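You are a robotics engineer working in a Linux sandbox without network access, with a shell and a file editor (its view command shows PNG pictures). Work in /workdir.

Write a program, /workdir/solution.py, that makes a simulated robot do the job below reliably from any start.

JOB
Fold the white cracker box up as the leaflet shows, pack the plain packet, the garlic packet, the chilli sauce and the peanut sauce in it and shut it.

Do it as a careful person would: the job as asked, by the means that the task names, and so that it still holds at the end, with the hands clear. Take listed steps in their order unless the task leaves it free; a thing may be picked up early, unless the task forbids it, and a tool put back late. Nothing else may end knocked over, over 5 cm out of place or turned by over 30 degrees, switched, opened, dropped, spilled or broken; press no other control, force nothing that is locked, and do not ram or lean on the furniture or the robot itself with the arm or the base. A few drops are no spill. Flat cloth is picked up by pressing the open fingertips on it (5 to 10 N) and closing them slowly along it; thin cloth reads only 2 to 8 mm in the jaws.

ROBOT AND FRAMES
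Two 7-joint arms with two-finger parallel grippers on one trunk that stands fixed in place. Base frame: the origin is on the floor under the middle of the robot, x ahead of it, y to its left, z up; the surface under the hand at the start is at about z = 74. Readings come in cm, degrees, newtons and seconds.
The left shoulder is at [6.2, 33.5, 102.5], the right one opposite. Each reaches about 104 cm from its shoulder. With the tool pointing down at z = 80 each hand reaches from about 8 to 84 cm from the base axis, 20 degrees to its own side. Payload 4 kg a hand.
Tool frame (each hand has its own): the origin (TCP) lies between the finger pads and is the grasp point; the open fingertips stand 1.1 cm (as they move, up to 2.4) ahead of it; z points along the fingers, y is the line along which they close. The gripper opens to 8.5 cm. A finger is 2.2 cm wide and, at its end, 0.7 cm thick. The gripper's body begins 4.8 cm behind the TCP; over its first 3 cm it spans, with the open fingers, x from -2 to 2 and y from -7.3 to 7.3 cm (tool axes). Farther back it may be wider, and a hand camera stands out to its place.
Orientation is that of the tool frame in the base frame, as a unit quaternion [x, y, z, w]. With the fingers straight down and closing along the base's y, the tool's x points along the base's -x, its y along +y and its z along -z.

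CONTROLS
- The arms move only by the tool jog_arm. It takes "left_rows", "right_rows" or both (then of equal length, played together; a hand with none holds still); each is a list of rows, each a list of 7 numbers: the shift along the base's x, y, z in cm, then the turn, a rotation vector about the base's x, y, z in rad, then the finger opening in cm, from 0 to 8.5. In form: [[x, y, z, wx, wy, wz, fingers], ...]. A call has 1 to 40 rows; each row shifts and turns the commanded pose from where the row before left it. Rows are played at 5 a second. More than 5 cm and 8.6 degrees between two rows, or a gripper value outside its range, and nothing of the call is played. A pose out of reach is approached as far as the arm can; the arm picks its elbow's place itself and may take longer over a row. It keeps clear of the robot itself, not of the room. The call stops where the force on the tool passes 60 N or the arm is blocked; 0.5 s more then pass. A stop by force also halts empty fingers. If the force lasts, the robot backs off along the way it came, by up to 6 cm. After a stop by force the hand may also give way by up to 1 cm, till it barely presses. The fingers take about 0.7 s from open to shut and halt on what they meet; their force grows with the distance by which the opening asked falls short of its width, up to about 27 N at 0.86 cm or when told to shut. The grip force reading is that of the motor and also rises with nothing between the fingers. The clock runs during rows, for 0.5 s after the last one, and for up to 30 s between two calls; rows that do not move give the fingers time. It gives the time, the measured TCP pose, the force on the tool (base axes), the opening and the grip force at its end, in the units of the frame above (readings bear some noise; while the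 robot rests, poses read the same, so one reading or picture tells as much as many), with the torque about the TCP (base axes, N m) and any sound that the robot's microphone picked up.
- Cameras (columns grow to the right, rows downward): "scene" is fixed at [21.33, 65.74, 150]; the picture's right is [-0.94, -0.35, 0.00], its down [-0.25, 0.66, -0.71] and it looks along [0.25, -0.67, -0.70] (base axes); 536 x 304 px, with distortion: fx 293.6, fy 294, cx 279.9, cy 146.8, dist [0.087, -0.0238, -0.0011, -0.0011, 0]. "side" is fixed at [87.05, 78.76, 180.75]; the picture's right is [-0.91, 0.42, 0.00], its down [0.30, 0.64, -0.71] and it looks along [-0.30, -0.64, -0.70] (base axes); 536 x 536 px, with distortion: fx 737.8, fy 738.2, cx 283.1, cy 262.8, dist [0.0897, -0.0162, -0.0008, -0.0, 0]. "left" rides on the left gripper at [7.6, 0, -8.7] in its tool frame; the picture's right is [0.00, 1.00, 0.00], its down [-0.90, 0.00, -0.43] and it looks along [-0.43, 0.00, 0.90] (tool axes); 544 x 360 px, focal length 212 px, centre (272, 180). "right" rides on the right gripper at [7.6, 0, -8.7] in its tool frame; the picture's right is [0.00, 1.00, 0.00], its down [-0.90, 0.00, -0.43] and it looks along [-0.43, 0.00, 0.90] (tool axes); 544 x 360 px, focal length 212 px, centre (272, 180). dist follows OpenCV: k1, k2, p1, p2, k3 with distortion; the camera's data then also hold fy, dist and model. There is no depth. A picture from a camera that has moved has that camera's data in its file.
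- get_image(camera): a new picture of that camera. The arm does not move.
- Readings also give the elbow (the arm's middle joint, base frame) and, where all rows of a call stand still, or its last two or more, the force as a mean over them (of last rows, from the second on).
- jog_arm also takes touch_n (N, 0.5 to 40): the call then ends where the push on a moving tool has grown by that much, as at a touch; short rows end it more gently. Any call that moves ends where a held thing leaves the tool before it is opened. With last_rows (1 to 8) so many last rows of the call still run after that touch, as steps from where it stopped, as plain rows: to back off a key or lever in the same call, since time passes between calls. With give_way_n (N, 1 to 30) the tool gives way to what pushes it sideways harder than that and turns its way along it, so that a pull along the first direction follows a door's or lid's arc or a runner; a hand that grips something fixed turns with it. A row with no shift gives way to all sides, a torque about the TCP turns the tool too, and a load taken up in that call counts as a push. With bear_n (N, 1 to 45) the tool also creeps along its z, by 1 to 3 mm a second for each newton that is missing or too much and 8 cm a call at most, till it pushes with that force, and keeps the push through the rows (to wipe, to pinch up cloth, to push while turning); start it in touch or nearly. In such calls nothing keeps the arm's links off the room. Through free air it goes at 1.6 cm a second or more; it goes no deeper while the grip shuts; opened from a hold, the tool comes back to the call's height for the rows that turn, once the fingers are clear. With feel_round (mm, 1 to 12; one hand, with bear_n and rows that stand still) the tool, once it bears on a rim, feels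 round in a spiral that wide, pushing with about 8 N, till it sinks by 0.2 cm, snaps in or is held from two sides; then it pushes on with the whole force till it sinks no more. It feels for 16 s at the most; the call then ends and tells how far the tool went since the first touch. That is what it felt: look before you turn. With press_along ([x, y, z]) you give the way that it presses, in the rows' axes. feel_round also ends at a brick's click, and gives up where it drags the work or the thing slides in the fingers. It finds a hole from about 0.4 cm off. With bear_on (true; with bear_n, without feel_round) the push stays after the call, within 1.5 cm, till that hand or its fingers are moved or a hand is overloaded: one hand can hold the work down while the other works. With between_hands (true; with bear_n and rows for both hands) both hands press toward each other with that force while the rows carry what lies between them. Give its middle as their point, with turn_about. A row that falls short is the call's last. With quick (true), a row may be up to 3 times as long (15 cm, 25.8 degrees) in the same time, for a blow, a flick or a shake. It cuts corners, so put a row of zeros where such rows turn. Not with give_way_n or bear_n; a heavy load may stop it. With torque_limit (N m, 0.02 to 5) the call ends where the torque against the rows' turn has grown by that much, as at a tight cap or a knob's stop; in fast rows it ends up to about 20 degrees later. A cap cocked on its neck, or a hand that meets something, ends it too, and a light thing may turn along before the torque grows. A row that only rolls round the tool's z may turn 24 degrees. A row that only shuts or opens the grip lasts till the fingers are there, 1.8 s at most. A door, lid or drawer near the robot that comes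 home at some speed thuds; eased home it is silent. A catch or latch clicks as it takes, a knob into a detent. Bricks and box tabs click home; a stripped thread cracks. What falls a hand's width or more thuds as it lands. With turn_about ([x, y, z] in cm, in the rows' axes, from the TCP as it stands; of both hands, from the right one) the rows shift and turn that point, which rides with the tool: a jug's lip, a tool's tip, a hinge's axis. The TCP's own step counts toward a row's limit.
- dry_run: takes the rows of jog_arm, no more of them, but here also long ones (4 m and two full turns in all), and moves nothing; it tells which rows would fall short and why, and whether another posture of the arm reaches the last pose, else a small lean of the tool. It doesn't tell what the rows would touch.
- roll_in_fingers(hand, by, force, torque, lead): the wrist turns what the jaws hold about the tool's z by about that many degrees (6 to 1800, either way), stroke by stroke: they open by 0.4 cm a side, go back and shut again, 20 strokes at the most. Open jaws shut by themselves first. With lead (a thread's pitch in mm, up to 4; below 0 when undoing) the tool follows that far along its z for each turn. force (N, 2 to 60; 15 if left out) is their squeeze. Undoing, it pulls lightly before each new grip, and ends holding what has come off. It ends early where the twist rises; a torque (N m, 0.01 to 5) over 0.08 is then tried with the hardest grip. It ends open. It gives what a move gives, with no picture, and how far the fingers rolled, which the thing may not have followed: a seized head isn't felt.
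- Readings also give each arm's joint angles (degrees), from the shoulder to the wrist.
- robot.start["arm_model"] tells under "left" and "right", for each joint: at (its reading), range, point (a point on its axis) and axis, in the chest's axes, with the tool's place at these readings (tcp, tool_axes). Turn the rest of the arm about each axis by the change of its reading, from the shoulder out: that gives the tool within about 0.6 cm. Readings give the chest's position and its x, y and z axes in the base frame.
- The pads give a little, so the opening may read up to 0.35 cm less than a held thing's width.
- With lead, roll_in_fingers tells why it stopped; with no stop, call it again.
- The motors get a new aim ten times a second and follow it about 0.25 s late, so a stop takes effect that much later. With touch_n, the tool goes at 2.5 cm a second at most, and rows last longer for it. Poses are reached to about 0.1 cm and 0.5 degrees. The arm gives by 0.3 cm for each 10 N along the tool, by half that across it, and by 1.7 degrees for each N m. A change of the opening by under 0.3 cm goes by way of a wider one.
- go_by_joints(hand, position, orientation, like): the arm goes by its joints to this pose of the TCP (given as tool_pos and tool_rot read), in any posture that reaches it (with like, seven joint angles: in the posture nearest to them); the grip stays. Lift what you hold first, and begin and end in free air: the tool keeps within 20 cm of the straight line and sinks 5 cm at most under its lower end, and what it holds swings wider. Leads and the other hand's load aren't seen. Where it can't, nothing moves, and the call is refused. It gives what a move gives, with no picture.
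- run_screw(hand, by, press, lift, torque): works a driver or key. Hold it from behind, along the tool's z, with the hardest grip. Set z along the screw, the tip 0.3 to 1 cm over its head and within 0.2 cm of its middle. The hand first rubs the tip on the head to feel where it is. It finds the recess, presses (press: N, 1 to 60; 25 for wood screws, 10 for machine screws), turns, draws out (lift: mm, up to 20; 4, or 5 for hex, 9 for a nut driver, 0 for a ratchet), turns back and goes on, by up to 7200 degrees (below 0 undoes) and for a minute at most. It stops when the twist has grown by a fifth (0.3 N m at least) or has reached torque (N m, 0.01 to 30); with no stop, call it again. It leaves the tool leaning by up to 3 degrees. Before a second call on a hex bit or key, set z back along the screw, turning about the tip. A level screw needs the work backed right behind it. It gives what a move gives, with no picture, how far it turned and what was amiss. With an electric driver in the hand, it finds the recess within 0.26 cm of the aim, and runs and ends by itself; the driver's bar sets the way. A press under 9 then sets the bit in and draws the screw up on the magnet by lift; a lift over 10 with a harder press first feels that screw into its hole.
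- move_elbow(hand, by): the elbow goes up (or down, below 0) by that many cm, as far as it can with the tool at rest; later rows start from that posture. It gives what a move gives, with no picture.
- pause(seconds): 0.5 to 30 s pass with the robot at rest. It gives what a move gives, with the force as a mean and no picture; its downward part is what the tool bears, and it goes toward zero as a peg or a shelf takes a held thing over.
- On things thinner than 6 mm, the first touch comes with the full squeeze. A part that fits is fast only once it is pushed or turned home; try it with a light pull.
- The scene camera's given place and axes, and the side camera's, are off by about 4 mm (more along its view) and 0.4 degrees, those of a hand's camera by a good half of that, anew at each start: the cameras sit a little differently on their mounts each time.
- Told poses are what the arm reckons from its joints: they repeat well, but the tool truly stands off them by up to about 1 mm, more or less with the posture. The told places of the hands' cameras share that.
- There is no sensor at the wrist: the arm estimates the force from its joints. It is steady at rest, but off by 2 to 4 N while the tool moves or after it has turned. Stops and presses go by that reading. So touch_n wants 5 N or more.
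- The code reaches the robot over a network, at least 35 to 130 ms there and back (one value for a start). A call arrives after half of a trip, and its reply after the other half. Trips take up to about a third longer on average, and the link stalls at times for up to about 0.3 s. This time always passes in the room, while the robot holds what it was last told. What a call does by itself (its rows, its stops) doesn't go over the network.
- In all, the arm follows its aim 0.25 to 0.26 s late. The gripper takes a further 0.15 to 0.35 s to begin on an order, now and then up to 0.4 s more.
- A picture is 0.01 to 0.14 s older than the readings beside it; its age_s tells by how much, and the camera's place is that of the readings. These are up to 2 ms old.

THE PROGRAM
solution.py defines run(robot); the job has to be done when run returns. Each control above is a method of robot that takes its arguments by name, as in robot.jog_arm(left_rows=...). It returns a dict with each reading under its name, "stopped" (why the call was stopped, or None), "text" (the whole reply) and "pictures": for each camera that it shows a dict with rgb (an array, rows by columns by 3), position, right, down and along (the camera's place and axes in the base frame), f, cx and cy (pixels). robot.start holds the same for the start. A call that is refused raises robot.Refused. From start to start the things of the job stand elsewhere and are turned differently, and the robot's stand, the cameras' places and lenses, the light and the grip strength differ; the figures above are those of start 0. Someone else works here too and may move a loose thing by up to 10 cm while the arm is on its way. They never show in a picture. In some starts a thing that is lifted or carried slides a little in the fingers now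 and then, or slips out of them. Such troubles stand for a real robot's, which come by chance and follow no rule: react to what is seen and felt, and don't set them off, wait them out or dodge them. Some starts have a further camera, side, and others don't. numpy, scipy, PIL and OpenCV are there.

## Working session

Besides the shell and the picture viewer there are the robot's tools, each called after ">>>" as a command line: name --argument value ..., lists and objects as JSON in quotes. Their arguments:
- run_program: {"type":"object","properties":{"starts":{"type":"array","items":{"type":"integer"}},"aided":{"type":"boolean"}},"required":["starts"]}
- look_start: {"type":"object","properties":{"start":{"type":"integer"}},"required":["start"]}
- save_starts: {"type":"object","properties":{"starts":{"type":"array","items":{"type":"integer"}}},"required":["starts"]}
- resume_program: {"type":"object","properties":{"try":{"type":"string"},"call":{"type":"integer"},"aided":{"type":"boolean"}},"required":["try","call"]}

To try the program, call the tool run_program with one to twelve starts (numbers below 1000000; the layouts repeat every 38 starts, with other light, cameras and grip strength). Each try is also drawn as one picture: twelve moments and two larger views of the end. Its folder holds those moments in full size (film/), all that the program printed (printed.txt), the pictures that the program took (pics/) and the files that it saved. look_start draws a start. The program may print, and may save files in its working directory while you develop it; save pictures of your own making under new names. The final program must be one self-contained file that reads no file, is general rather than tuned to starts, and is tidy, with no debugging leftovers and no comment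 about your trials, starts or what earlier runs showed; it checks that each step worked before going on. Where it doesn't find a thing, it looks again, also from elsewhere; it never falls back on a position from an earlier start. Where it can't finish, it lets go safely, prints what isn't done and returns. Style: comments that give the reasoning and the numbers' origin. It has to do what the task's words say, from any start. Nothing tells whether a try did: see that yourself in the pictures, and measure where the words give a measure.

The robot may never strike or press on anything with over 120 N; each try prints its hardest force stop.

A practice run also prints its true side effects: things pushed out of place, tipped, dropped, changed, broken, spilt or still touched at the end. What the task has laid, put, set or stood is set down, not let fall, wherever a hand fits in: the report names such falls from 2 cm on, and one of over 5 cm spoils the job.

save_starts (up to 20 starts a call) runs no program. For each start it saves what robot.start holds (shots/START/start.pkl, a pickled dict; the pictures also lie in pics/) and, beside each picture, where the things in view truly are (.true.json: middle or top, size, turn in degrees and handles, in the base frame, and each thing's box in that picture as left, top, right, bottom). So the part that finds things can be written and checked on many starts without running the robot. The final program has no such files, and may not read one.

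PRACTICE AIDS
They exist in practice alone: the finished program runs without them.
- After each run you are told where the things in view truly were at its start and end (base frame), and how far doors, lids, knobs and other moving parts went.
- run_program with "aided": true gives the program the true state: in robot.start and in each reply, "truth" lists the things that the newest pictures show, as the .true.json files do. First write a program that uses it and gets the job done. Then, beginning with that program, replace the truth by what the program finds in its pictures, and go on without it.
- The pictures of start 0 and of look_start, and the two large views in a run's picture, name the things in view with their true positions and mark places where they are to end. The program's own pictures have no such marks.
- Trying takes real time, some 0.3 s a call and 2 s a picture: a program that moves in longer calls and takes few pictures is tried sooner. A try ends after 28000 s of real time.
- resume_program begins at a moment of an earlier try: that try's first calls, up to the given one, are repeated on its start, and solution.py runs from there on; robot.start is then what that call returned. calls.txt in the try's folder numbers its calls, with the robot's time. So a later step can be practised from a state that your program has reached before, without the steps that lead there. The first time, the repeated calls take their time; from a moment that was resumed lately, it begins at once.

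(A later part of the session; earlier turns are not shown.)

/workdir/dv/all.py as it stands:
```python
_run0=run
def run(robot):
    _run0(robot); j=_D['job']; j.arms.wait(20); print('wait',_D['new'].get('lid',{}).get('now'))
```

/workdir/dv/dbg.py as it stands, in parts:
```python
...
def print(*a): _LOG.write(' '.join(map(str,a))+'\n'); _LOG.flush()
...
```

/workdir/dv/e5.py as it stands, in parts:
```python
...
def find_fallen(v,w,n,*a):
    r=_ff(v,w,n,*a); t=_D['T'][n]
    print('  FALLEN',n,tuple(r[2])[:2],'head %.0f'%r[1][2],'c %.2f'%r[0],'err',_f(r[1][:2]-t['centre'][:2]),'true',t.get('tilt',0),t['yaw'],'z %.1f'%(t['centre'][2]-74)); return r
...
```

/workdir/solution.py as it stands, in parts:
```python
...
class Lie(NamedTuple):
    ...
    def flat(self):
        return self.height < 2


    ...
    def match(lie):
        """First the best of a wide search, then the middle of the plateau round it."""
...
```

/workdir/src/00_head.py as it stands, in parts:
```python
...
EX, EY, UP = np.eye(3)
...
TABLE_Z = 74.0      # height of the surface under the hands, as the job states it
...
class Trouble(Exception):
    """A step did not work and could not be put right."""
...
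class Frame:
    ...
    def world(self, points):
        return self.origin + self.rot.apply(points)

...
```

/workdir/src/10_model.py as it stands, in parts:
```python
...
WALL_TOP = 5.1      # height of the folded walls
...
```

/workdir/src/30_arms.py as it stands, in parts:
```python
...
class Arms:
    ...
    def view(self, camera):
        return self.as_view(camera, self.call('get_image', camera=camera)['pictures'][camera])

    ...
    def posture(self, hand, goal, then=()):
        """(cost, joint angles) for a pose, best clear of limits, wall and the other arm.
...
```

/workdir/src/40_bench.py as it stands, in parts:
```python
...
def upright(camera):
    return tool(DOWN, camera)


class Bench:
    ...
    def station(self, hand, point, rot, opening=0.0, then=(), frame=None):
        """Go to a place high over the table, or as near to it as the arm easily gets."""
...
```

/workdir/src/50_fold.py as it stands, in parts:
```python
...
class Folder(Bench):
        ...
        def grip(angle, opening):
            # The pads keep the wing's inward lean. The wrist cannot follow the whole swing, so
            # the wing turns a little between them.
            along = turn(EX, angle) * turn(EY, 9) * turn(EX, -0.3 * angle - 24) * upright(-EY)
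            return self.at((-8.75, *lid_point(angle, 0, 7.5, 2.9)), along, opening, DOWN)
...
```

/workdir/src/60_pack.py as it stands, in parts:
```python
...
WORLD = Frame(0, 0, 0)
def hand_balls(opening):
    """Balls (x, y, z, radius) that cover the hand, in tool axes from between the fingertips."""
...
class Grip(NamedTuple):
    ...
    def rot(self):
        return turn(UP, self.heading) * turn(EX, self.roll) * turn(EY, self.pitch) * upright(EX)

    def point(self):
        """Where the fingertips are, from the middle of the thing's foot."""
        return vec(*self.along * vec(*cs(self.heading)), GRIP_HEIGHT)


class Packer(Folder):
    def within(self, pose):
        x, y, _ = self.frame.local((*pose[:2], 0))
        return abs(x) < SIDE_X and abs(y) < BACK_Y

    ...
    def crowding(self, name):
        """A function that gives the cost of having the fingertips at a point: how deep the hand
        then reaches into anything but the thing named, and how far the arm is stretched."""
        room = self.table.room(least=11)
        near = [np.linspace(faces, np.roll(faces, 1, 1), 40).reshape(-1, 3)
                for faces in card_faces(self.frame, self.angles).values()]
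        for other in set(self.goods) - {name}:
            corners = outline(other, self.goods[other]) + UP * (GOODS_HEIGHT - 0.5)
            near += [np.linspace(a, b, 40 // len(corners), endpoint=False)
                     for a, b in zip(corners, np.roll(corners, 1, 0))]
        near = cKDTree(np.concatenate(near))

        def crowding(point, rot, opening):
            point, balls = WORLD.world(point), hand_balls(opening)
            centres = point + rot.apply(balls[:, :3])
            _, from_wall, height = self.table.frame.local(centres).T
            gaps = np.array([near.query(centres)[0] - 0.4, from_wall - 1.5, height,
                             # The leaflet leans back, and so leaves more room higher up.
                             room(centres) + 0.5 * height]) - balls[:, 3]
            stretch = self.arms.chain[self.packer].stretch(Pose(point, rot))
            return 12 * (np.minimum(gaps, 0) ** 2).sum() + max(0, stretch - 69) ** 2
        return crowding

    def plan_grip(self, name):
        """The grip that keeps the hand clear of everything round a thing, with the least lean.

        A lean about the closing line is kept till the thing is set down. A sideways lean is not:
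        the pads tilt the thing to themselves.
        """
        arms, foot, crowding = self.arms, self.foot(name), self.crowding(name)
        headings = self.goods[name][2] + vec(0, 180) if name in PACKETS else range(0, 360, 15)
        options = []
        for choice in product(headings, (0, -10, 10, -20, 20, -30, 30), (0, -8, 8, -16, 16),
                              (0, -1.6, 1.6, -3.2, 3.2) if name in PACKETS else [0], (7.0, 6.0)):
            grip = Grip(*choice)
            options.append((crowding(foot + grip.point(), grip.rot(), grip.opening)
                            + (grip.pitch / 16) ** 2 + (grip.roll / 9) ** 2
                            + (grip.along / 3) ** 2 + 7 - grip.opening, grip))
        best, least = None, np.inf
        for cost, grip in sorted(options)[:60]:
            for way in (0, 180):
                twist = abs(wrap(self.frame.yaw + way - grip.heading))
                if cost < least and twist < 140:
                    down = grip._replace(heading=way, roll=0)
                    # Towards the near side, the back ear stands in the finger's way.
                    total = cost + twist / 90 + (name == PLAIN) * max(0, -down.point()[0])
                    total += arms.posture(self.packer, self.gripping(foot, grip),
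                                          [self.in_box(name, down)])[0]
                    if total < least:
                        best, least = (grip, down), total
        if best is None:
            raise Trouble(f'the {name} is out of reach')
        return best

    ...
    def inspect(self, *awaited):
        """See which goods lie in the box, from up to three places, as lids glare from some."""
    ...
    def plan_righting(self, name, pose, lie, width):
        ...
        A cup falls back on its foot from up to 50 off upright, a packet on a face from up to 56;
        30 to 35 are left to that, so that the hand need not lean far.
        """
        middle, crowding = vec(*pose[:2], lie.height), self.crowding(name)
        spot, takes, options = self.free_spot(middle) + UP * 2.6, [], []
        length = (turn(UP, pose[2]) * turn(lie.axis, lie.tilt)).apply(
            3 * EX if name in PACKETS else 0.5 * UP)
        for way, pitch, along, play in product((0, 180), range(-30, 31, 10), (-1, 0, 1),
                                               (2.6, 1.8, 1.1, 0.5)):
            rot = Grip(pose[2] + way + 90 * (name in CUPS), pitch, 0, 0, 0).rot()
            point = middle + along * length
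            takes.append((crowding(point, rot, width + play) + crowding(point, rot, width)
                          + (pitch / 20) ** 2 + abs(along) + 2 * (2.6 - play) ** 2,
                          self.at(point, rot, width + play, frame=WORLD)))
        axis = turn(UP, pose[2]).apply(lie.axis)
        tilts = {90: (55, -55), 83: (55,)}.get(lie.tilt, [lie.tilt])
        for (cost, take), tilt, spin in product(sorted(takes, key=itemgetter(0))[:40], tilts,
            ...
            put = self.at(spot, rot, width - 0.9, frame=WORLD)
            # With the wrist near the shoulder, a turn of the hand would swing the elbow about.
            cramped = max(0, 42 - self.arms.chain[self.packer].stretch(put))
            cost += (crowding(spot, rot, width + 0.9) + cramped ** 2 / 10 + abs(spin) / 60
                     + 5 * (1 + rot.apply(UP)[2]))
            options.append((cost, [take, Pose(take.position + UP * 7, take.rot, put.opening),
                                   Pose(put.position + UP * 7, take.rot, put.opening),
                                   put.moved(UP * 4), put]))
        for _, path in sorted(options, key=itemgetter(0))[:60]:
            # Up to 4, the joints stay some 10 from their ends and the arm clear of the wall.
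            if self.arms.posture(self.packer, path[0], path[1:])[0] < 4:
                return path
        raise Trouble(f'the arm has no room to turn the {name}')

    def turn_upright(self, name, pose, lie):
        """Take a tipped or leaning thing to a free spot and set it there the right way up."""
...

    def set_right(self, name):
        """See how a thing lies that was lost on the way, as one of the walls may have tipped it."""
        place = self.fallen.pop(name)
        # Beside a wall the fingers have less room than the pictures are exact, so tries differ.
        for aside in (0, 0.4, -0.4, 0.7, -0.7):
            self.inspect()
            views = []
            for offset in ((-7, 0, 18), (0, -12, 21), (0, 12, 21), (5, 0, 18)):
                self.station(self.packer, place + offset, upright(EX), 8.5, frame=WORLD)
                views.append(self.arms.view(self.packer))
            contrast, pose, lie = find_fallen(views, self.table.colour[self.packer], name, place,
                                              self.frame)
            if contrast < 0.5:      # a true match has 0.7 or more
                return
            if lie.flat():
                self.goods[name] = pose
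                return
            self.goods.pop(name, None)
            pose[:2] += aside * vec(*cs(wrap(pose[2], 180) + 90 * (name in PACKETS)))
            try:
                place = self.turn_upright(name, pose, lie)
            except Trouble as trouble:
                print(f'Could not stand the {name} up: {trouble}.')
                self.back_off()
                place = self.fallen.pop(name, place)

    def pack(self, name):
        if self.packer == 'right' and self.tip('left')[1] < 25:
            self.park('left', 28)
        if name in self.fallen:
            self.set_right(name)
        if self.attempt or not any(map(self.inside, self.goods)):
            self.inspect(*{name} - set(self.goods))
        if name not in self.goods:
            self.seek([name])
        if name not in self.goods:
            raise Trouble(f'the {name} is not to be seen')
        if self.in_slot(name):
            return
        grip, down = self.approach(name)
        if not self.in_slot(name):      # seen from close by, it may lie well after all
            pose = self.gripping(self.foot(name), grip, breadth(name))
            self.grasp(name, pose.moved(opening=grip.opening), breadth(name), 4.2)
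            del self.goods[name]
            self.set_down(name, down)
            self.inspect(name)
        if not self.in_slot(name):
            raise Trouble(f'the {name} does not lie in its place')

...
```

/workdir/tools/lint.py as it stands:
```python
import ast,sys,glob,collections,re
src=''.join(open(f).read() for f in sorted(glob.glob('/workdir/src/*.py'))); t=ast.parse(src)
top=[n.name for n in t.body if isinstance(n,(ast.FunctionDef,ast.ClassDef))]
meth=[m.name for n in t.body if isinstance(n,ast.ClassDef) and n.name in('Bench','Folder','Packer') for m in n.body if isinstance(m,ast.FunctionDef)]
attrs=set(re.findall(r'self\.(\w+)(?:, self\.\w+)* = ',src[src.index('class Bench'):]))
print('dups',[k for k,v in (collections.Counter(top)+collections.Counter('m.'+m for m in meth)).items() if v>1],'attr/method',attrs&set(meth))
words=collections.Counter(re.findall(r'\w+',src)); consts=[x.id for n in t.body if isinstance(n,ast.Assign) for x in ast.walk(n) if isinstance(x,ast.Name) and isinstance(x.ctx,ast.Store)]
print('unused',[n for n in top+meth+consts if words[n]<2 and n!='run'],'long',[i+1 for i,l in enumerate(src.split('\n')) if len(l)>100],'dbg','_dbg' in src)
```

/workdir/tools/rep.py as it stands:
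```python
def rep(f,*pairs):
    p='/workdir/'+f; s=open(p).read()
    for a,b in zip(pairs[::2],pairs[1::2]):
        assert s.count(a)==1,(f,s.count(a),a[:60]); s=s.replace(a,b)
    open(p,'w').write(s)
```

```bash
cd /workdir; cat src/00_head.py src/10_model.py; sed -n 100,207p src/26_goods.py
```

```text
"""Fold the cracker box, pack the four goods in it and shut it.

Lengths are cm, angles degrees, forces newtons. Most places are given in the box's
frame: the origin lies on the table under the middle of the box's floor, y points to
the lid, z up, and x to the side that is farther from the robot.
"""
import re
from itertools import product
from operator import itemgetter
from typing import NamedTuple

import cv2
import numpy as np
from scipy.optimize import least_squares
from scipy.spatial import cKDTree
from scipy.spatial.transform import Rotation as Rot

EX, EY, UP = np.eye(3)
DOWN = -UP
TABLE_Z = 74.0      # height of the surface under the hands, as the job states it
ATTEMPTS = 5        # at any one step
HANDS = ('left', 'right')
OTHER = {'left': 'right', 'right': 'left'}


class Trouble(Exception):
    """A step did not work and could not be put right."""


def vec(*parts):
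    return np.array(parts, float)


def unit(v):
    return np.asarray(v, float) / np.linalg.norm(v)


def cs(angle):
    return np.cos(np.radians(angle)), np.sin(np.radians(angle))


def wrap(angle, period=360.0):
    return (angle + period / 2) % period - period / 2


def turn(axis, angle):
    return Rot.from_rotvec(unit(axis) * np.radians(angle))


def tool(fingers, camera):
    """Orientation with the fingers along one direction and the camera towards another."""
    z = unit(fingers)
    x = unit(camera - z * (camera @ z))
    return Rot.from_matrix(np.column_stack([x, np.cross(z, x), z]))


class Frame:
    """A place and a heading on the table."""

    def __init__(self, x, y, yaw):
        self.pose = vec(x, y, yaw)
        self.origin = vec(x, y, TABLE_Z)
        self.yaw = yaw
        self.rot = turn(UP, yaw)

    def world(self, points):
        return self.origin + self.rot.apply(points)

    def local(self, points):
        return (np.asarray(points) - self.origin) @ self.rot.as_matrix()


# ---------------------------------------------------------------------------------------
# The blank. Its measures were read off pictures of the flat card.
# ---------------------------------------------------------------------------------------

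CARD = 0.3          # thickness; the creases lie at half of it
SIDE_X, SIDE_LEN = 9.65, 4.85
EAR_Y = 7.8
FRONT_Y, TOP_Y, INNER_Y, TABS_Y = -8.15, -12.97, -13.64, -18.35
BACK_Y, LID_Y, FLAP_Y, FLAP_LEN = 8.17, 12.98, 28.23, 4.05
WING_X, WING_LEN = 9.19, 4.05
TAB_X = 5.3
WALL_TOP = 5.1      # height of the folded walls
NEAR, FAR = -1, 1   # the sign of x on the two sides of the box


def _strip(y0, half0, y1, half1):
    return [(-half0, y0), (half0, y0), (half1, y1), (-half1, y1)]


def _panels():
    """name: (parent, point on the crease, direction away from it, convex outline)"""
    panels = {
        'floor': (None, None, None, _strip(FRONT_Y, SIDE_X, BACK_Y, SIDE_X)),
        'front': ('floor', EY * FRONT_Y, -EY, _strip(TOP_Y, 9.6, FRONT_Y, 9.6)),
        'top': ('front', EY * TOP_Y, -EY, _strip(INNER_Y, 9.45, TOP_Y, 9.45)),
        'inner': ('top', EY * INNER_Y, -EY, _strip(TABS_Y, 9.1, INNER_Y, 9.4)),
        'back': ('floor', EY * BACK_Y, EY, _strip(BACK_Y, 9.6, LID_Y, 9.6)),
        'lid': ('back', EY * LID_Y, EY, _strip(LID_Y, 9.25, FLAP_Y, 9.25)),
        'flap': ('lid', EY * FLAP_Y, EY, _strip(FLAP_Y, 8.8, FLAP_Y + FLAP_LEN, 7.6)),
    }
    for s in (NEAR, FAR):
        def mirrored(points):
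            return [(s * x, y) for x, y in points]
        edge = SIDE_X + SIDE_LEN
        panels['side', s] = ('floor', EX * s * SIDE_X, EX * s, mirrored(
            [(SIDE_X, -EAR_Y), (edge, -EAR_Y), (edge, EAR_Y), (SIDE_X, EAR_Y)]))
        panels['front ear', s] = (('side', s), -EY * EAR_Y, -EY, mirrored(
            [(9.9, -EAR_Y), (14.3, -EAR_Y), (14.3, -11.9), (13.3, -13.85), (9.9, -13.85)]))
        panels['back ear', s] = (('side', s), EY * EAR_Y, EY, mirrored(
            [(9.9, EAR_Y), (14.3, EAR_Y), (14.3, 11.35), (13.3, 13.35), (9.9, 13.35)]))
        panels['tab', s] = ('inner', None, None, mirrored(
            [(3.7, TABS_Y), (6.9, TABS_Y), (6.7, TABS_Y - 0.28), (3.9, TABS_Y - 0.28)]))
        panels['wing', s] = ('lid', EX * s * WING_X, EX * s, mirrored(
            [(WING_X, 13.4), (10.4, 13.9), (11.2, 14.6), (12.5, 16.4), (13.24, 17.9),
             (13.24, 26.1), (WING_X, 27.6)]))
    return panels


PANELS = _panels()


def card_faces(frame, angles):
    """Both faces of every panel in the base frame, for the given crease angles."""
    moved, faces = {None: (frame.rot.as_matrix(), frame.origin)}, {}
    for name, (parent, crease, outward, outline) in PANELS.items():
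        rot, shift = moved[parent]
        if angles.get(name):
            fold = turn(np.cross(outward, UP), angles[name]).as_matrix()
            pivot = crease + UP * CARD / 2
            rot, shift = rot @ fold, shift + rot @ (pivot - fold @ pivot)
        moved[name] = rot, shift
        flat = np.array([[(x, y, z) for x, y in outline] for z in (0.0, CARD)])
        faces[name] = flat @ rot.T + shift
    return faces


def lid_point(back, lid, along, inside=0.0):
    """(y, z) of a point of the lid, so far from its crease and so far off its inner face."""
    (c1, s1), (c2, s2) = cs(back), cs(back + lid)
    wall = LID_Y - BACK_Y
    return (BACK_Y + wall * c1 + along * c2 - inside * s2,
            CARD / 2 + wall * s1 + along * s2 + inside * c2)


            i, j = np.unravel_index(score.argmax(), score.shape)
            apart = np.hypot(rows - i, columns - j) * step
            weight = np.clip(rise.mean(0) - 0.7 * rise[:, i, j].mean(), 0, None) * (apart < 0.8)
            middle = (grid[..., :2] * weight[..., None]).sum((0, 1)) / weight.sum()
            name = CHILLI if lid[i, j, 1] > 0.1 else PEANUT     # about 0.28 and 0.0
            found.setdefault(name, vec(*middle, 0))
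            score[apart < 2 * CUP_RADIUS - 0.4] = 0
    return found


def find_goods(view, wood, around, span, base=0.0):
    """{name: pose} of the goods that a view shows whole."""
    found = find_cups(view, wood, around, span, base)
    for name in PACKETS:
        pose, doubt = find_packet(view, wood, name, base)
        if doubt < 0.6:
            # In glare, the spiral that is printed on a packet looks like a cup's rim.
            found = {other: place for other, place in found.items() if other in PACKETS
                     or (np.abs(Frame(*pose).local(place)[:2]) > PACKET_HALF).any()}
            found[name] = pose
    return found


class Lie(NamedTuple):
    """How a thing that has slipped out of the fingers may come to rest."""
    height: float           # of its middle; 0.15 over the table's, as it may lie in the box
    tilt: float = 0.0
    axis: tuple = (1, 0, 0)     # of the tilt, in the thing's own frame

    def flat(self):
        return self.height < 2


# Upright; on its side, which for a tapered cup is 83; with one end on a wall; on other goods.
LIES = {PACKETS: (Lie(1.85), Lie(2.65, 90), Lie(4.0, 30, (0, 1, 0)), Lie(5.4)),
        CUPS: (Lie(1.85), Lie(2.35, 83), Lie(5.4))}


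def edge_pairs(name):
    """Pairs of points (on, beside) along a packet's edges or a cup's rim, from the thing's middle.

    Each comes with two normals. It shows a contrast where just one of them points to the eye.
    """
    pairs, half = [], vec(*PACKET_HALF, GOODS_HEIGHT / 2)
    if name in PACKETS:
        for i, s, t, along in product(range(3), (-1, 1), (-1, 1), (-0.7, 0, 0.7)):
            third, first, second = np.roll(np.eye(3), i, 0) * ((along,), (s,), (t,))
            edge, out = (first + second + third) * half, 0.3 * (first + second)
            pairs += [(edge - out, edge + out, *normals)
                      for normals in ((first, second), (second, first))]
    else:
        for out in (vec(*cs(angle), 0) for angle in range(0, 360, 20)):
            rim = out * (CUP_RADIUS - 0.1) + UP * (half[2] - 0.1)
            pairs += [(rim, rim - UP - 0.1 * out, out, -out), (rim, rim - 0.7 * out, UP, DOWN)]
    return np.array(pairs)


def find_fallen(views, wood, name, around, box):
    """(contrast, pose, lie) of a thing that may lie anyhow near a point, in or beside the box."""
    pairs, maps = edge_pairs(name), []
    for view in views:
        warmth, redness, light = np.moveaxis(np.nan_to_num(view.colour - wood), -1, 0)
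        if name in PACKETS:
            hue = (warmth > 0.15 if name == PLAIN else warmth < -0.1) * np.clip(-redness, 0, 0.2)
            maps.append((hue * 5, hue * 5))
        else:
            # The rim is only 3 pixels wide. Beside it must lie this cup's sauce, red or brown.
            white = np.clip(light - warmth, -1, 1)
            other = (warmth < -0.3) | (redness < -0.07) | ((redness > 0.1) != (name == CHILLI))
            maps.append((cv2.dilate(white, np.ones((3, 3))), np.where(other, 1, white)))

    def from_walls(points):
        return np.abs((np.abs(box.local(points)[:, :2]) - (SIDE_X, BACK_Y)).max(1))

    def contrasts(lie, middle, heading, shifts):
        rot = turn(UP, heading) * turn(lie.axis, lie.tilt)
        on, beside, first, second = np.moveaxis(pairs @ rot.as_matrix().T, 1, 0)
        places, total = middle + shifts[:, None], 0
        for view, both in zip(views, maps):
            to_eye = unit(view.place()[0] - middle)
            shown = (first @ to_eye > (0.3 if name in CUPS else 0)) & (second @ to_eye < 0)
            pixels = [np.nan_to_num(view.project(places + points[shown]) - 0.25, nan=-9)
                      for points in (on, beside)]
            inner, outer = (cv2.remap(values.astype(np.float32), at.astype(np.float32), None,
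                                      cv2.INTER_LINEAR) for values, at in zip(both, pixels))
            total += np.clip(inner - outer, 0, 0.7).mean(1) / 0.7
        if name in CUPS and lie.tilt:
            # Brown sauce is much like wood, and a wall's edge like a rim. What tells the way that
            # a cup lies is that it topples off a wall lid first.
            total *= from_walls(middle + shifts + 2 * rot.apply(UP)) > np.maximum(
                from_walls(middle + shifts), 1.3) + 1
        return total / len(views)

    def match(lie):
        """First the best of a wide search, then the middle of the plateau round it."""
        middle, headings = vec(*around[:2], TABLE_Z + lie.height), np.arange(0, 360, 15)
        wide, close = (np.array(list(product(steps, steps, [0])))
                       for steps in (np.linspace(-11, 11, 56), np.linspace(-0.8, 0.8, 17)))
        scores = np.array([contrasts(lie, middle, heading, wide) for heading in headings])
        i, j = np.unravel_index(scores.argmax(), scores.shape)
        middle, headings = middle + wide[j], headings[i] + np.arange(-15, 16, 3)
        scores = np.array([contrasts(lie, middle, heading, close) for heading in headings])
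        weights = np.clip(scores - scores.max() + 0.08, 0, None)
        middle += np.average(close, 0, weights.sum(0))
        return scores.max(), vec(*middle[:2], np.average(headings, 0, weights.sum(1))), lie
    # What lies flat may match another lie about as well. What is tipped matches 0.25 better so.
    return max(map(match, LIES[PACKETS if name in PACKETS else CUPS]),
               key=lambda found: found[0] + 0.15 * found[2].flat())
```

```bash
cd /workdir; export OMP_NUM_THREADS=1 OPENBLAS_NUM_THREADS=1; grep -A8 "left the tool" runs/093_start1627/log.txt | tail -12 | cut -c1-150; grep -B4 "left the tool" runs/093_start1627/log.txt | tail -6 | cut -c1-120; cp -r src src_v6; python3 - <<'E'
import sys; sys.path.insert(0,'tools')
from rep import rep
s=open('src/60_pack.py').read()
a=s.index("    def set_right(self, name):"); b=s.index("    def pack(self, name):")
new='''    def set_right(self, name):
        """See how a thing lies that was lost on the way, as one of the walls may have tipped it.
        It counts as fallen, and is not picked up in the usual way, as long as it is seen tipped."""
        for _ in range(2):
            self.inspect()
            place, views = self.fallen[name], []
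            for offset in ((-7, 0, 18), (0, -12, 21), (0, 12, 21), (5, 0, 18)):
                self.station(self.packer, place + offset, upright(EX), 8.5, frame=WORLD)
                views.append(self.arms.view(self.packer))
            contrast, pose, lie = find_fallen(views, self.table.colour[self.packer], name, place,
                                              self.frame)
            self.goods.pop(name, None)
            # A true match has 0.7 or more. With less, the thing is sought all over the table.
            if contrast < 0.5 or lie.flat():
                self.goods.update({name: pose} if contrast >= 0.5 else {})
                del self.fallen[name]
                return
            self.fallen[name] = self.turn_upright(name, pose, lie)
        raise Trouble(f'the {name} does not stay upright')

'''
open('src/60_pack.py','w').write(s[:a]+new+s[b:])
rep('src/60_pack.py',
"""        then reaches into anything but the thing named, and how far the arm is stretched.\"\"\"
""","""        then reaches into anything but the thing named, and how far the arm is stretched. A grip
        that has one of the box's walls between the fingers is out of the question.\"\"\"
""",
"""            point, balls = WORLD.world(point), hand_balls(opening)
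""","""            point, balls = WORLD.world(point), hand_balls(opening)
            tips = point + np.outer((-0.5, 0.5), rot.apply(EY * opening))
            if point[2] < TABLE_Z + WALL_TOP and self.within(tips[0]) != self.within(tips[1]):
                return np.inf
""",
"""        A lean about the closing line is kept till the thing is set down. A sideways lean is not:
        the pads tilt the thing to themselves.
""","""        A lean about the closing line is kept till the thing is set down. A sideways lean is not,
        and it costs more, since the pads then hold the thing by its edges.
""",
"(grip.roll / 9) ** 2","(grip.roll / 5.5) ** 2",
"(2.6, 1.8, 1.1, 0.5)","(2.6, 1.8, 1.1)",
"""        for _, path in sorted(options, key=itemgetter(0))[:60]:
            # Up to 4, the joints stay some 10 from their ends and the arm clear of the wall.
            if self.arms.posture(self.packer, path[0], path[1:])[0] < 4:
""","""        for cost, path in sorted(options, key=itemgetter(0))[:60]:
            # Up to 4, the joints stay some 10 from their ends and the arm clear of the wall.
            if cost < np.inf and self.arms.posture(self.packer, path[0], path[1:])[0] < 4:
""",
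"raise Trouble(f'the {name} is out of reach')","raise Trouble(f'the hand cannot get at the {name}')")
E
python3 tools/lint.py; cat src/50_fold.py | sed -n 300,397p
```

```text
--
  TEXT 300 stopped in row 13 (right hand): the held thing left the tool; the commanded pose is now the measured one -1,-1,-0 -0,-1,-2
300 FAIL 18 e(-0.0,-0.1,0.1) 
Could not pack the garlic packet: a move of the right hand ended early: stopped in row 13 (right hand): the held thing left the tool; the commanded po
304 look r e(-0.1,-0.0,0.1) 91/130  
306 look r e(0.0,-0.1,0.2) 89/105  
308 look r e(0.1,-0.1,0.2) 81/122  
310 plan_grip garlic packet 13.3,0.0,0.0,0.0,7.0 way 0 
312 notice ga err(0.0,0.1,-0) true in box(-4.0,-16.6,1.7,17) 
314 notice ga err(-0.1,0.1,-1) true in box(-4.0,-16.6,1.7,17) 
317 pick g=4.88 28N 
318 carry g=4.88 ga? 
294 notice ga err(-0.0,0.1,0) true in box(-4.9,-24.6,1.7,21) 
296 notice ga err(-0.0,0.0,-0) true in box(-4.9,-24.6,1.7,21) 
299 pick g=4.84 31N 
  TEXT 300 stopped in row 13 (right hand): the held thing left the tool; the commanded pose is now the measured one -1,-
300 FAIL 18 e(-0.0,-0.1,0.1) 
Could not pack the garlic packet: a move of the right hand ended early: stopped in row 13 (right hand): the held thing l
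dups [] attr/method set()
unused [] long [] dbg False
            self.station(self.fore, (0, -19, 19), upright(EX))
            self.hold(self.aft, 0, 3)
        else:
            arms.heard = ''
        if 'click' not in arms.heard:
            if self.angles.get('inner'):
                self.catch_front()
            else:
                self.tip_front()
            self.angles.update(front=50, top=56, inner=45)  # should it spring back
            self.roll_front()
            self.seat_front(0)
        if 'click' in arms.heard:
            self.angles.update(front=90.0, top=90.0, inner=90.0)
        for x in (-TAB_X, TAB_X):
            if arms.heard.count('click') == 1:
                arms.jog(self.fore, *(self.finger(-4.5, z, 0, 5, x=x) for z in (8, 3)))
                self.seat_front(x)
        if arms.heard.count('click') < 2:
            raise Trouble('the tabs did not click into their slots')
        locked = ['front', 'top', 'inner'] + [(name, s) for s in (NEAR, FAR)
                                              for name in ('side', 'front ear')]
        self.angles.update(dict.fromkeys(locked, 90.0))
        self.springy -= set(locked)
        self.release()

    def raise_lid(self):
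        """Bring the back wall up, with the lid, by the near wing; the front wall is held down."""
        arms, rot = self.arms, self.leaning('right', 28)

        def grip(angle, opening):
            # The pads keep the wing's inward lean. The wrist cannot follow the whole swing, so
            # the wing turns a little between them.
            along = turn(EX, angle) * turn(EY, 9) * turn(EX, -0.3 * angle - 24) * upright(-EY)
            return self.at((-8.75, *lid_point(angle, 0, 7.5, 2.9)), along, opening, DOWN)
        self.release()
        self.station('left', (-4, 24, 18), turn(EX, -24) * upright(-EY),
                     then=[grip(0, 0), grip(70, 0)])
        self.station('right', (2, -12, 18), rot)
        self.look('right')
        self.pin('right', 30 * DOWN,
                 self.at((3, -7.9, WALL_TOP + 0.4), rot, offset=EX * FINGER_HALF))
        self.look('left')
        first = self.angles.get('back', 0)
        arms.jog('left', grip(first, 2.5).moved(UP * 6), grip(first, 2.5))
        arms.jog('left', grip(first, 0), still=3)
        arms.jog('left', *(grip(angle, 0) for angle in np.linspace(first, 70, 13)[1:]))
        arms.wait(5)
        arms.jog('left', grip(70, 2.5), still=3)
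        arms.jog('left', arms.aim['left'].moved(arms.aim['left'].rot.apply(DOWN) * 5 + UP * 3))
        self.angles['back'] = 24     # where the wall, with the lid on it, comes to rest
        self.release()
        self.station('left', (-2, 16, 28), upright(-EY))
        self.look('left', 'back')
        if self.angles['back'] < 15:
            raise Trouble('the back wall did not come up')

    def shut(self):
        """The left fingers push the lid up from behind and then down from above."""
        arms, rot, guide = self.arms, self.leaning('left', 25), self.leaning('right', 8)
        back = self.angles['back']

        def pushing(angle):
            return self.at((0, *lid_point(angle, 0, 12.5, -CARD / 2)), rot,
                           offset=-EX * FINGER_HALF)

        def closing(angle):
            return self.at((0, *lid_point(90, angle, 10, -CARD / 2)), rot,
                           offset=EX * np.interp(angle, (60, 70), (-FINGER_HALF, FINGER_HALF)))
        self.station('left', (-2, 27, 26), rot, then=[pushing(30), closing(90)])
        self.station('right', (0, -10, 22), guide)
        self.look('right')
        # The finger that holds the front wall down stands 0.6 proud of its inner face, twice
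        # what the box's place may be off, so that the flap slides down it into the box.
        self.pin('right', 25 * DOWN,
                 self.at((0, -6.75, WALL_TOP + 0.65), guide, offset=-EX * FINGER_HALF))
        end = vec(0, *lid_point(back - 5, 0, FLAP_Y - LID_Y))
        arms.jog('left', self.at(end + (0, 3, 6), rot), self.at(end + (0, 2.5, -1.5), rot),
                 *map(pushing, np.linspace(back - 10, 90, 9)))
        for angles in ((8, 16, 24, 32, 40, 48, 56), (60, 64, 68, 72, 76, 80)):
            arms.jog('left', *map(closing, angles))
        self.holding = None
        self.leave('right', UP * 2.5 - EY * 0.5)
        self.leave('right', UP * 3 - EY * 6)
        arms.jog('left', *map(closing, (83, 86, 88, 90, 92)))
        self.press('left', 20, DOWN, still=5)
        arms.wait(8)
        # Only the flap's friction holds the lid: let go at once, it would fly up by some degrees.
        self.leave('left', UP * 3.4, step=0.2)
        self.angles.update(back=88, lid=92)
        self.springy -= {'back', 'flap'}
        self.park('left')
        # Only from the side does a gaping lid stand out against the table.
        self.station('right', (-13, -4, 18), upright(-EY))
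        arms.wait(5)
        self.look('right', 'lid')
        if self.angles['lid'] < 85:     # a gap of over 1.5 at the front
            raise Trouble('the lid has sprung open')
```

```bash
cd /workdir; export OMP_NUM_THREADS=1 OPENBLAS_NUM_THREADS=1; python3 - <<'E'
import glob,re,collections
c=collections.defaultdict(list)
for d in sorted(glob.glob('runs/*_start*')):
    r,s=re.match(r'runs/(\d+)_start(\d+)',d).groups()
    if int(r)>=84: c[int(s)%38].append(r)
print({k:','.join(sorted(set(c[k]))) for k in range(38)})
E
./build all.py; timeout 500 python3 tools/kmock.py 2 | tail -5; cat tools/sm.py
```

```text
{0: '094', 1: '084,085,086,087,093,094,101,102', 2: '', 3: '094', 4: '101,102,103', 5: '', 6: '088,094', 7: '088', 8: '', 9: '088,089,090,094', 10: '088', 11: '', 12: '088,094', 13: '', 14: '088', 15: '094', 16: '', 17: '088', 18: '088,094', 19: '', 20: '088', 21: '094', 22: '088', 23: '093,095,096,097,098,099,100', 24: '088,094', 25: '088,091,092', 26: '093', 27: '093,101,102,103', 28: '093', 29: '093', 30: '093,101,102,103', 31: '093', 32: '093', 33: '093,101,102', 34: '093', 35: '093', 36: '094,101,102,103', 37: '094'}
2 t599 c277 apart2.1@50 wall7.7@137 lim13@12r[78,32,92,97,-32,85,-162] miss0@332 end-49.5@0 | 59,6,-6 -> 51,3,0 ; 51,3,0 -> 51,-4,0 ['Could not roll the front wall over and lock it: the fingers missed the inner wall.']
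"""compact summary of runs: python3 tools/sm.py 051 [-v]"""
import sys,glob,re,os
for pre in [a for a in sys.argv[1:] if a[0]!='-']:
  for d in sorted(glob.glob(f'/workdir/runs/{pre}*'),key=lambda d:(d.split('_start')[0],int(d.split('_start')[1]))):
    f=d+'/log.txt'
    if not os.path.exists(f): print(os.path.basename(d),'|',open(d+'/printed.txt').read()[-600:].replace('\n',' | ')); continue
    L=open(f).read().split('\n'); done=[l for l in L if ' == ' in l]
    ang={}
    for l in L:
        for k,v in re.findall(r'\b([A-Z]{2,3})=(-?\d+)',l): ang[k]=v
    print(os.path.basename(d),'last:',' '.join(done[-1].split()[:5]) if done else None,'|',' '.join(f'{k}{v}' for k,v in ang.items() if k in('LS','RS','FW','IW','BW','LID','LW','RW','FL')),'|',[l for l in L if l.startswith('wait')])
    for l in L:
        if re.search(r'FAIL|Could not|CRASH|GAVE|Not done|Error|REFUSED|File "',l) or ('TEXT' in l and re.search('stop|thud|short',l)): print('   ',l.strip()[:150])
```

>>> run_program --starts '[2662,2703,2744,2785,2825,2866,2907,2933,2974,3016,3057,3079]' --aided true

```text
start 2662: the program ran to its end; ended at 901 s after 396 calls; force stops 0; side effects: none; picture: runs/104_start2662/film.png
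truly, at the start (base frame, cm): white cracker box middle [60.0, 6.4, 74.1], turned -5.0 degrees; plain packet middle [48.3, -40.2, 75.7], turned 86.0 degrees; white cracker box inside top [60.0, 6.5, 74.3], turned -5.0 degrees; garlic packet middle [56.8, -38.3, 75.7], turned 85.0 degrees; chilli sauce middle [79.4, -35.6, 75.7], turned -144.0 degrees; peanut sauce middle [58.5, -21.0, 75.7], turned -54.0 degrees; white cracker box left front ear middle [47.0, -3.2, 74.1], turned to -0.0 degrees (shut 90.0, open 0.0); white cracker box left side middle [48.0, 7.5, 74.1], turned to 0.0 degrees (shut 90.0, open 0.0); white cracker box left back ear middle [49.0, 18.0, 74.1], turned to 0.0 degrees (shut 90.0, open 0.0); white cracker box front wall middle [59.0, -4.2, 74.1], turned to -0.0 degrees (shut 90.0, open 0.0); white cracker box wall top middle [58.7, -6.9, 74.1], turned to -0.0 degrees (shut 90.0, open 0.0); white cracker box inner wall middle [58.5, -9.6, 74.1], turned to 0.0 degrees (shut 90.0, open 0.0); white cracker box back wall middle [61.0, 16.9, 74.1], turned to -0.0 degrees (shut 90.0, open 0.0); white cracker box left lid wing middle [50.9, 28.3, 74.1], turned to 0.0 degrees (shut 90.0, open 0.0); slotted post middle [48.5, 39.2, 82.0], turned -90.0 degrees; white cracker box right front ear middle [71.0, -5.5, 74.1], turned to -0.0 degrees (shut 90.0, open 0.0)
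truly, at the end (base frame, cm): white cracker box middle [49.7, -5.9, 74.1], turned 1.0 degrees; plain packet middle [46.8, -1.8, 76.0], turned 1.0 degrees; white cracker box inside top [49.7, -5.7, 74.3], turned 1.0 degrees; garlic packet middle [46.8, -8.6, 76.0], turned 1.0 degrees; chilli sauce middle [55.1, -2.0, 76.0], turned -115.0 degrees; peanut sauce middle [54.9, -8.5, 76.0], turned -54.0 degrees; white cracker box left lid wing middle [40.8, -5.6, 77.2], turned to 98.0 degrees (shut 90.0, open 0.0); white cracker box left side middle [40.1, -6.0, 76.6], turned to 90.4 degrees (shut 90.0, open 0.0); white cracker box left front ear middle [43.2, -13.8, 76.5], turned to 89.6 degrees (shut 90.0, open 0.0); white cracker box wall top middle [49.9, -13.7, 78.9], turned to 93.0 degrees (shut 90.0, open 0.0); white cracker box lid middle [49.7, -5.2, 79.0], turned to 92.3 degrees (shut 90.0, open 0.0); white cracker box lid flap middle [49.8, -12.9, 77.0], turned to 87.2 degrees (shut 90.0, open 0.0); white cracker box left back ear middle [42.7, 1.8, 76.5], turned to 89.5 degrees (shut 90.0, open 0.0); white cracker box inner wall middle [49.9, -13.4, 76.6], turned to 86.1 degrees (shut 90.0, open 0.0); white cracker box front wall middle [49.9, -14.1, 76.6], turned to 89.4 degrees (shut 90.0, open 0.0); white cracker box back wall middle [49.6, 2.4, 76.6], turned to 87.4 degrees (shut 90.0, open 0.0)
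truly, parts that move: white cracker box left front ear turns from 90 (shut) to 0 (open) degrees: -0 at the start, -78.9 to 144.6 on the way, 89.6 at the end; white cracker box left side turns from 90 (shut) to 0 (open) degrees: 0 at the start, 0 to 161.2 on the way, 90.4 at the end; white cracker box left back ear turns from 90 (shut) to 0 (open) degrees: 0 at the start, -78.8 to 154.3 on the way, 89.5 at the end; white cracker box front wall turns from 90 (shut) to 0 (open) degrees: -0 at the start, -0.1 to 91.2 on the way, 89.4 at the end; white cracker box wall top turns from 90 (shut) to 0 (open) degrees: -0 at the start, -0 to 98.3 on the way, 93 at the end; white cracker box inner wall turns from 90 (shut) to 0 (open) degrees: 0 at the start, -1.5 to 109.5 on the way, 86.1 at the end; white cracker box back wall turns from 90 (shut) to 0 (open) degrees: -0 at the start, -0.3 to 90.5 on the way, 87.4 at the end; white cracker box left lid wing turns from 90 (shut) to 0 (open) degrees: 0 at the start, -0.3 to 172 on the way, 98 at the end

start 2703: the program ran to its end; ended at 850 s after 383 calls; force stops 0; side effects: none; picture: runs/104_start2703/film.png
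truly, at the start (base frame, cm): white cracker box middle [48.6, -0.3, 74.1], turned -6.0 degrees; plain packet middle [35.4, -33.3, 75.7], turned 63.0 degrees; white cracker box inside top [48.6, -0.2, 74.3], turned -6.0 degrees; garlic packet middle [62.0, -24.1, 75.7], turned -120.0 degrees; chilli sauce middle [56.5, -37.6, 75.7], turned -179.0 degrees; peanut sauce middle [45.4, -38.3, 75.7], turned -91.0 degrees; white cracker box left side middle [36.6, 0.9, 74.1], turned to 0.0 degrees (shut 90.0, open 0.0); white cracker box left back ear middle [37.6, 11.3, 74.1], turned to 0.0 degrees (shut 90.0, open 0.0); white cracker box left front ear middle [35.5, -9.8, 74.1], turned to -0.0 degrees (shut 90.0, open 0.0); white cracker box back wall middle [49.6, 10.2, 74.1], turned to -0.0 degrees (shut 90.0, open 0.0); white cracker box front wall middle [47.5, -10.9, 74.1], turned to -0.0 degrees (shut 90.0, open 0.0); white cracker box wall top middle [47.2, -13.6, 74.1], turned to -0.0 degrees (shut 90.0, open 0.0); white cracker box inner wall middle [47.0, -16.3, 74.1], turned to 0.0 degrees (shut 90.0, open 0.0); white cracker box left lid wing middle [39.6, 21.6, 74.1], turned to 0.0 degrees (shut 90.0, open 0.0); white cracker box lid middle [50.6, 20.2, 74.1], turned to 0.0 degrees (shut 90.0, open 0.0); white cracker box right side middle [60.6, -1.5, 74.1], turned to 0.0 degrees (shut 90.0, open 0.0)
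truly, at the end (base frame, cm): white cracker box middle [46.9, -6.9, 74.1], turned -1.0 degrees; plain packet middle [44.1, -2.9, 76.0], turned -1.0 degrees; white cracker box inside top [46.9, -6.7, 74.3], turned -1.0 degrees; garlic packet middle [44.1, -9.6, 76.0], turned 179.0 degrees; chilli sauce middle [51.9, -3.4, 76.0], turned -120.0 degrees; peanut sauce middle [51.9, -9.9, 76.0], turned -152.0 degrees; white cracker box left lid wing middle [38.0, -6.4, 77.2], turned to 99.0 degrees (shut 90.0, open 0.0); white cracker box left side middle [37.3, -6.8, 76.6], turned to 90.1 degrees (shut 90.0, open 0.0); white cracker box left front ear middle [40.1, -14.7, 76.5], turned to 89.6 degrees (shut 90.0, open 0.0); white cracker box wall top middle [46.8, -14.8, 78.9], turned to 93.0 degrees (shut 90.0, open 0.0); white cracker box lid middle [46.9, -6.2, 79.0], turned to 92.2 degrees (shut 90.0, open 0.0); white cracker box lid flap middle [46.8, -13.9, 77.1], turned to 87.4 degrees (shut 90.0, open 0.0); white cracker box left back ear middle [40.0, 1.0, 76.5], turned to 89.4 degrees (shut 90.0, open 0.0); white cracker box inner wall middle [46.8, -14.4, 76.6], turned to 86.2 degrees (shut 90.0, open 0.0); white cracker box front wall middle [46.8, -15.1, 76.6], turned to 89.4 degrees (shut 90.0, open 0.0); white cracker box back wall middle [47.0, 1.4, 76.6], turned to 87.4 degrees (shut 90.0, open 0.0)
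truly, parts that move: white cracker box left side turns from 90 (shut) to 0 (open) degrees: 0 at the start, 0 to 161.3 on the way, 90.1 at the end; white cracker box left back ear turns from 90 (shut) to 0 (open) degrees: 0 at the start, -78.9 to 154.2 on the way, 89.4 at the end; white cracker box left front ear turns from 90 (shut) to 0 (open) degrees: -0 at the start, -78.9 to 146.2 on the way, 89.6 at the end; white cracker box back wall turns from 90 (shut) to 0 (open) degrees: -0 at the start, -0.3 to 90.5 on the way, 87.4 at the end; white cracker box front wall turns from 90 (shut) to 0 (open) degrees: -0 at the start, -0 to 90.6 on the way, 89.4 at the end; white cracker box wall top turns from 90 (shut) to 0 (open) degrees: -0 at the start, -0 to 98.3 on the way, 93 at the end; white cracker box inner wall turns from 90 (shut) to 0 (open) degrees: 0 at the start, 0 to 109 on the way, 86.2 at the end; white cracker box left lid wing turns from 90 (shut) to 0 (open) degrees: 0 at the start, 0 to 172 on the way, 99 at the end

start 2744: the program ran to its end; ended at 865 s after 397 calls; force stops 0; side effects: none; picture: runs/104_start2744/film.png
truly, at the start (base frame, cm): white cracker box middle [48.7, 4.9, 74.1], turned 19.0 degrees; plain packet middle [38.8, -25.1, 75.7], turned 59.0 degrees; white cracker box inside top [48.6, 5.1, 74.3], turned 19.0 degrees; garlic packet middle [50.2, -33.0, 75.7], turned -99.0 degrees; chilli sauce middle [70.3, -39.2, 75.7], turned -45.0 degrees; peanut sauce middle [61.5, -32.4, 75.7], turned -170.0 degrees; white cracker box right side middle [60.1, 8.8, 74.1], turned to 0.0 degrees (shut 90.0, open 0.0); white cracker box back wall middle [45.3, 14.9, 74.1], turned to -0.0 degrees (shut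 90.0, open 0.0); white cracker box right back ear middle [56.7, 18.8, 74.1], turned to 0.0 degrees (shut 90.0, open 0.0); white cracker box front wall middle [52.1, -5.1, 74.1], turned to -0.0 degrees (shut 90.0, open 0.0); white cracker box right front ear middle [63.5, -1.4, 74.1], turned to -0.0 degrees (shut 90.0, open 0.0); white cracker box wall top middle [52.9, -7.7, 74.1], turned to -0.0 degrees (shut 90.0, open 0.0); white cracker box left side middle [37.2, 1.0, 74.1], turned to 0.0 degrees (shut 90.0, open 0.0); white cracker box inner wall middle [53.8, -10.2, 74.1], turned to 0.0 degrees (shut 90.0, open 0.0); white cracker box lid middle [42.0, 24.4, 74.1], turned to 0.0 degrees (shut 90.0, open 0.0); white cracker box right lid wing middle [52.4, 28.3, 74.1], turned to 0.0 degrees (shut 90.0, open 0.0)
truly, at the end (base frame, cm): white cracker box middle [48.2, -4.7, 74.1], turned -2.0 degrees; plain packet middle [45.5, -0.7, 76.0], turned -2.0 degrees; white cracker box inside top [48.2, -4.6, 74.3], turned -2.0 degrees; garlic packet middle [45.6, -7.5, 76.0], turned 178.0 degrees; chilli sauce middle [53.6, -1.4, 76.0], turned 26.0 degrees; peanut sauce middle [53.5, -7.4, 76.0], turned -173.0 degrees; white cracker box left lid wing middle [39.4, -4.1, 77.1], turned to 100.1 degrees (shut 90.0, open 0.0); white cracker box left side middle [38.6, -4.4, 76.6], turned to 90.0 degrees (shut 90.0, open 0.0); white cracker box left front ear middle [41.2, -12.4, 76.6], turned to 89.6 degrees (shut 90.0, open 0.0); white cracker box wall top middle [48.0, -12.6, 78.9], turned to 93.9 degrees (shut 90.0, open 0.0); white cracker box lid middle [48.2, -4.0, 78.9], turned to 92.6 degrees (shut 90.0, open 0.0); white cracker box lid flap middle [48.0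, -11.8, 77.0], turned to 87.0 degrees (shut 90.0, open 0.0); white cracker box left back ear middle [41.5, 3.3, 76.5], turned to 89.4 degrees (shut 90.0, open 0.0); white cracker box inner wall middle [48.0, -12.2, 76.5], turned to 85.2 degrees (shut 90.0, open 0.0); white cracker box front wall middle [47.9, -12.9, 76.6], turned to 89.4 degrees (shut 90.0, open 0.0); white cracker box back wall middle [48.5, 3.5, 76.6], turned to 87.4 degrees (shut 90.0, open 0.0)
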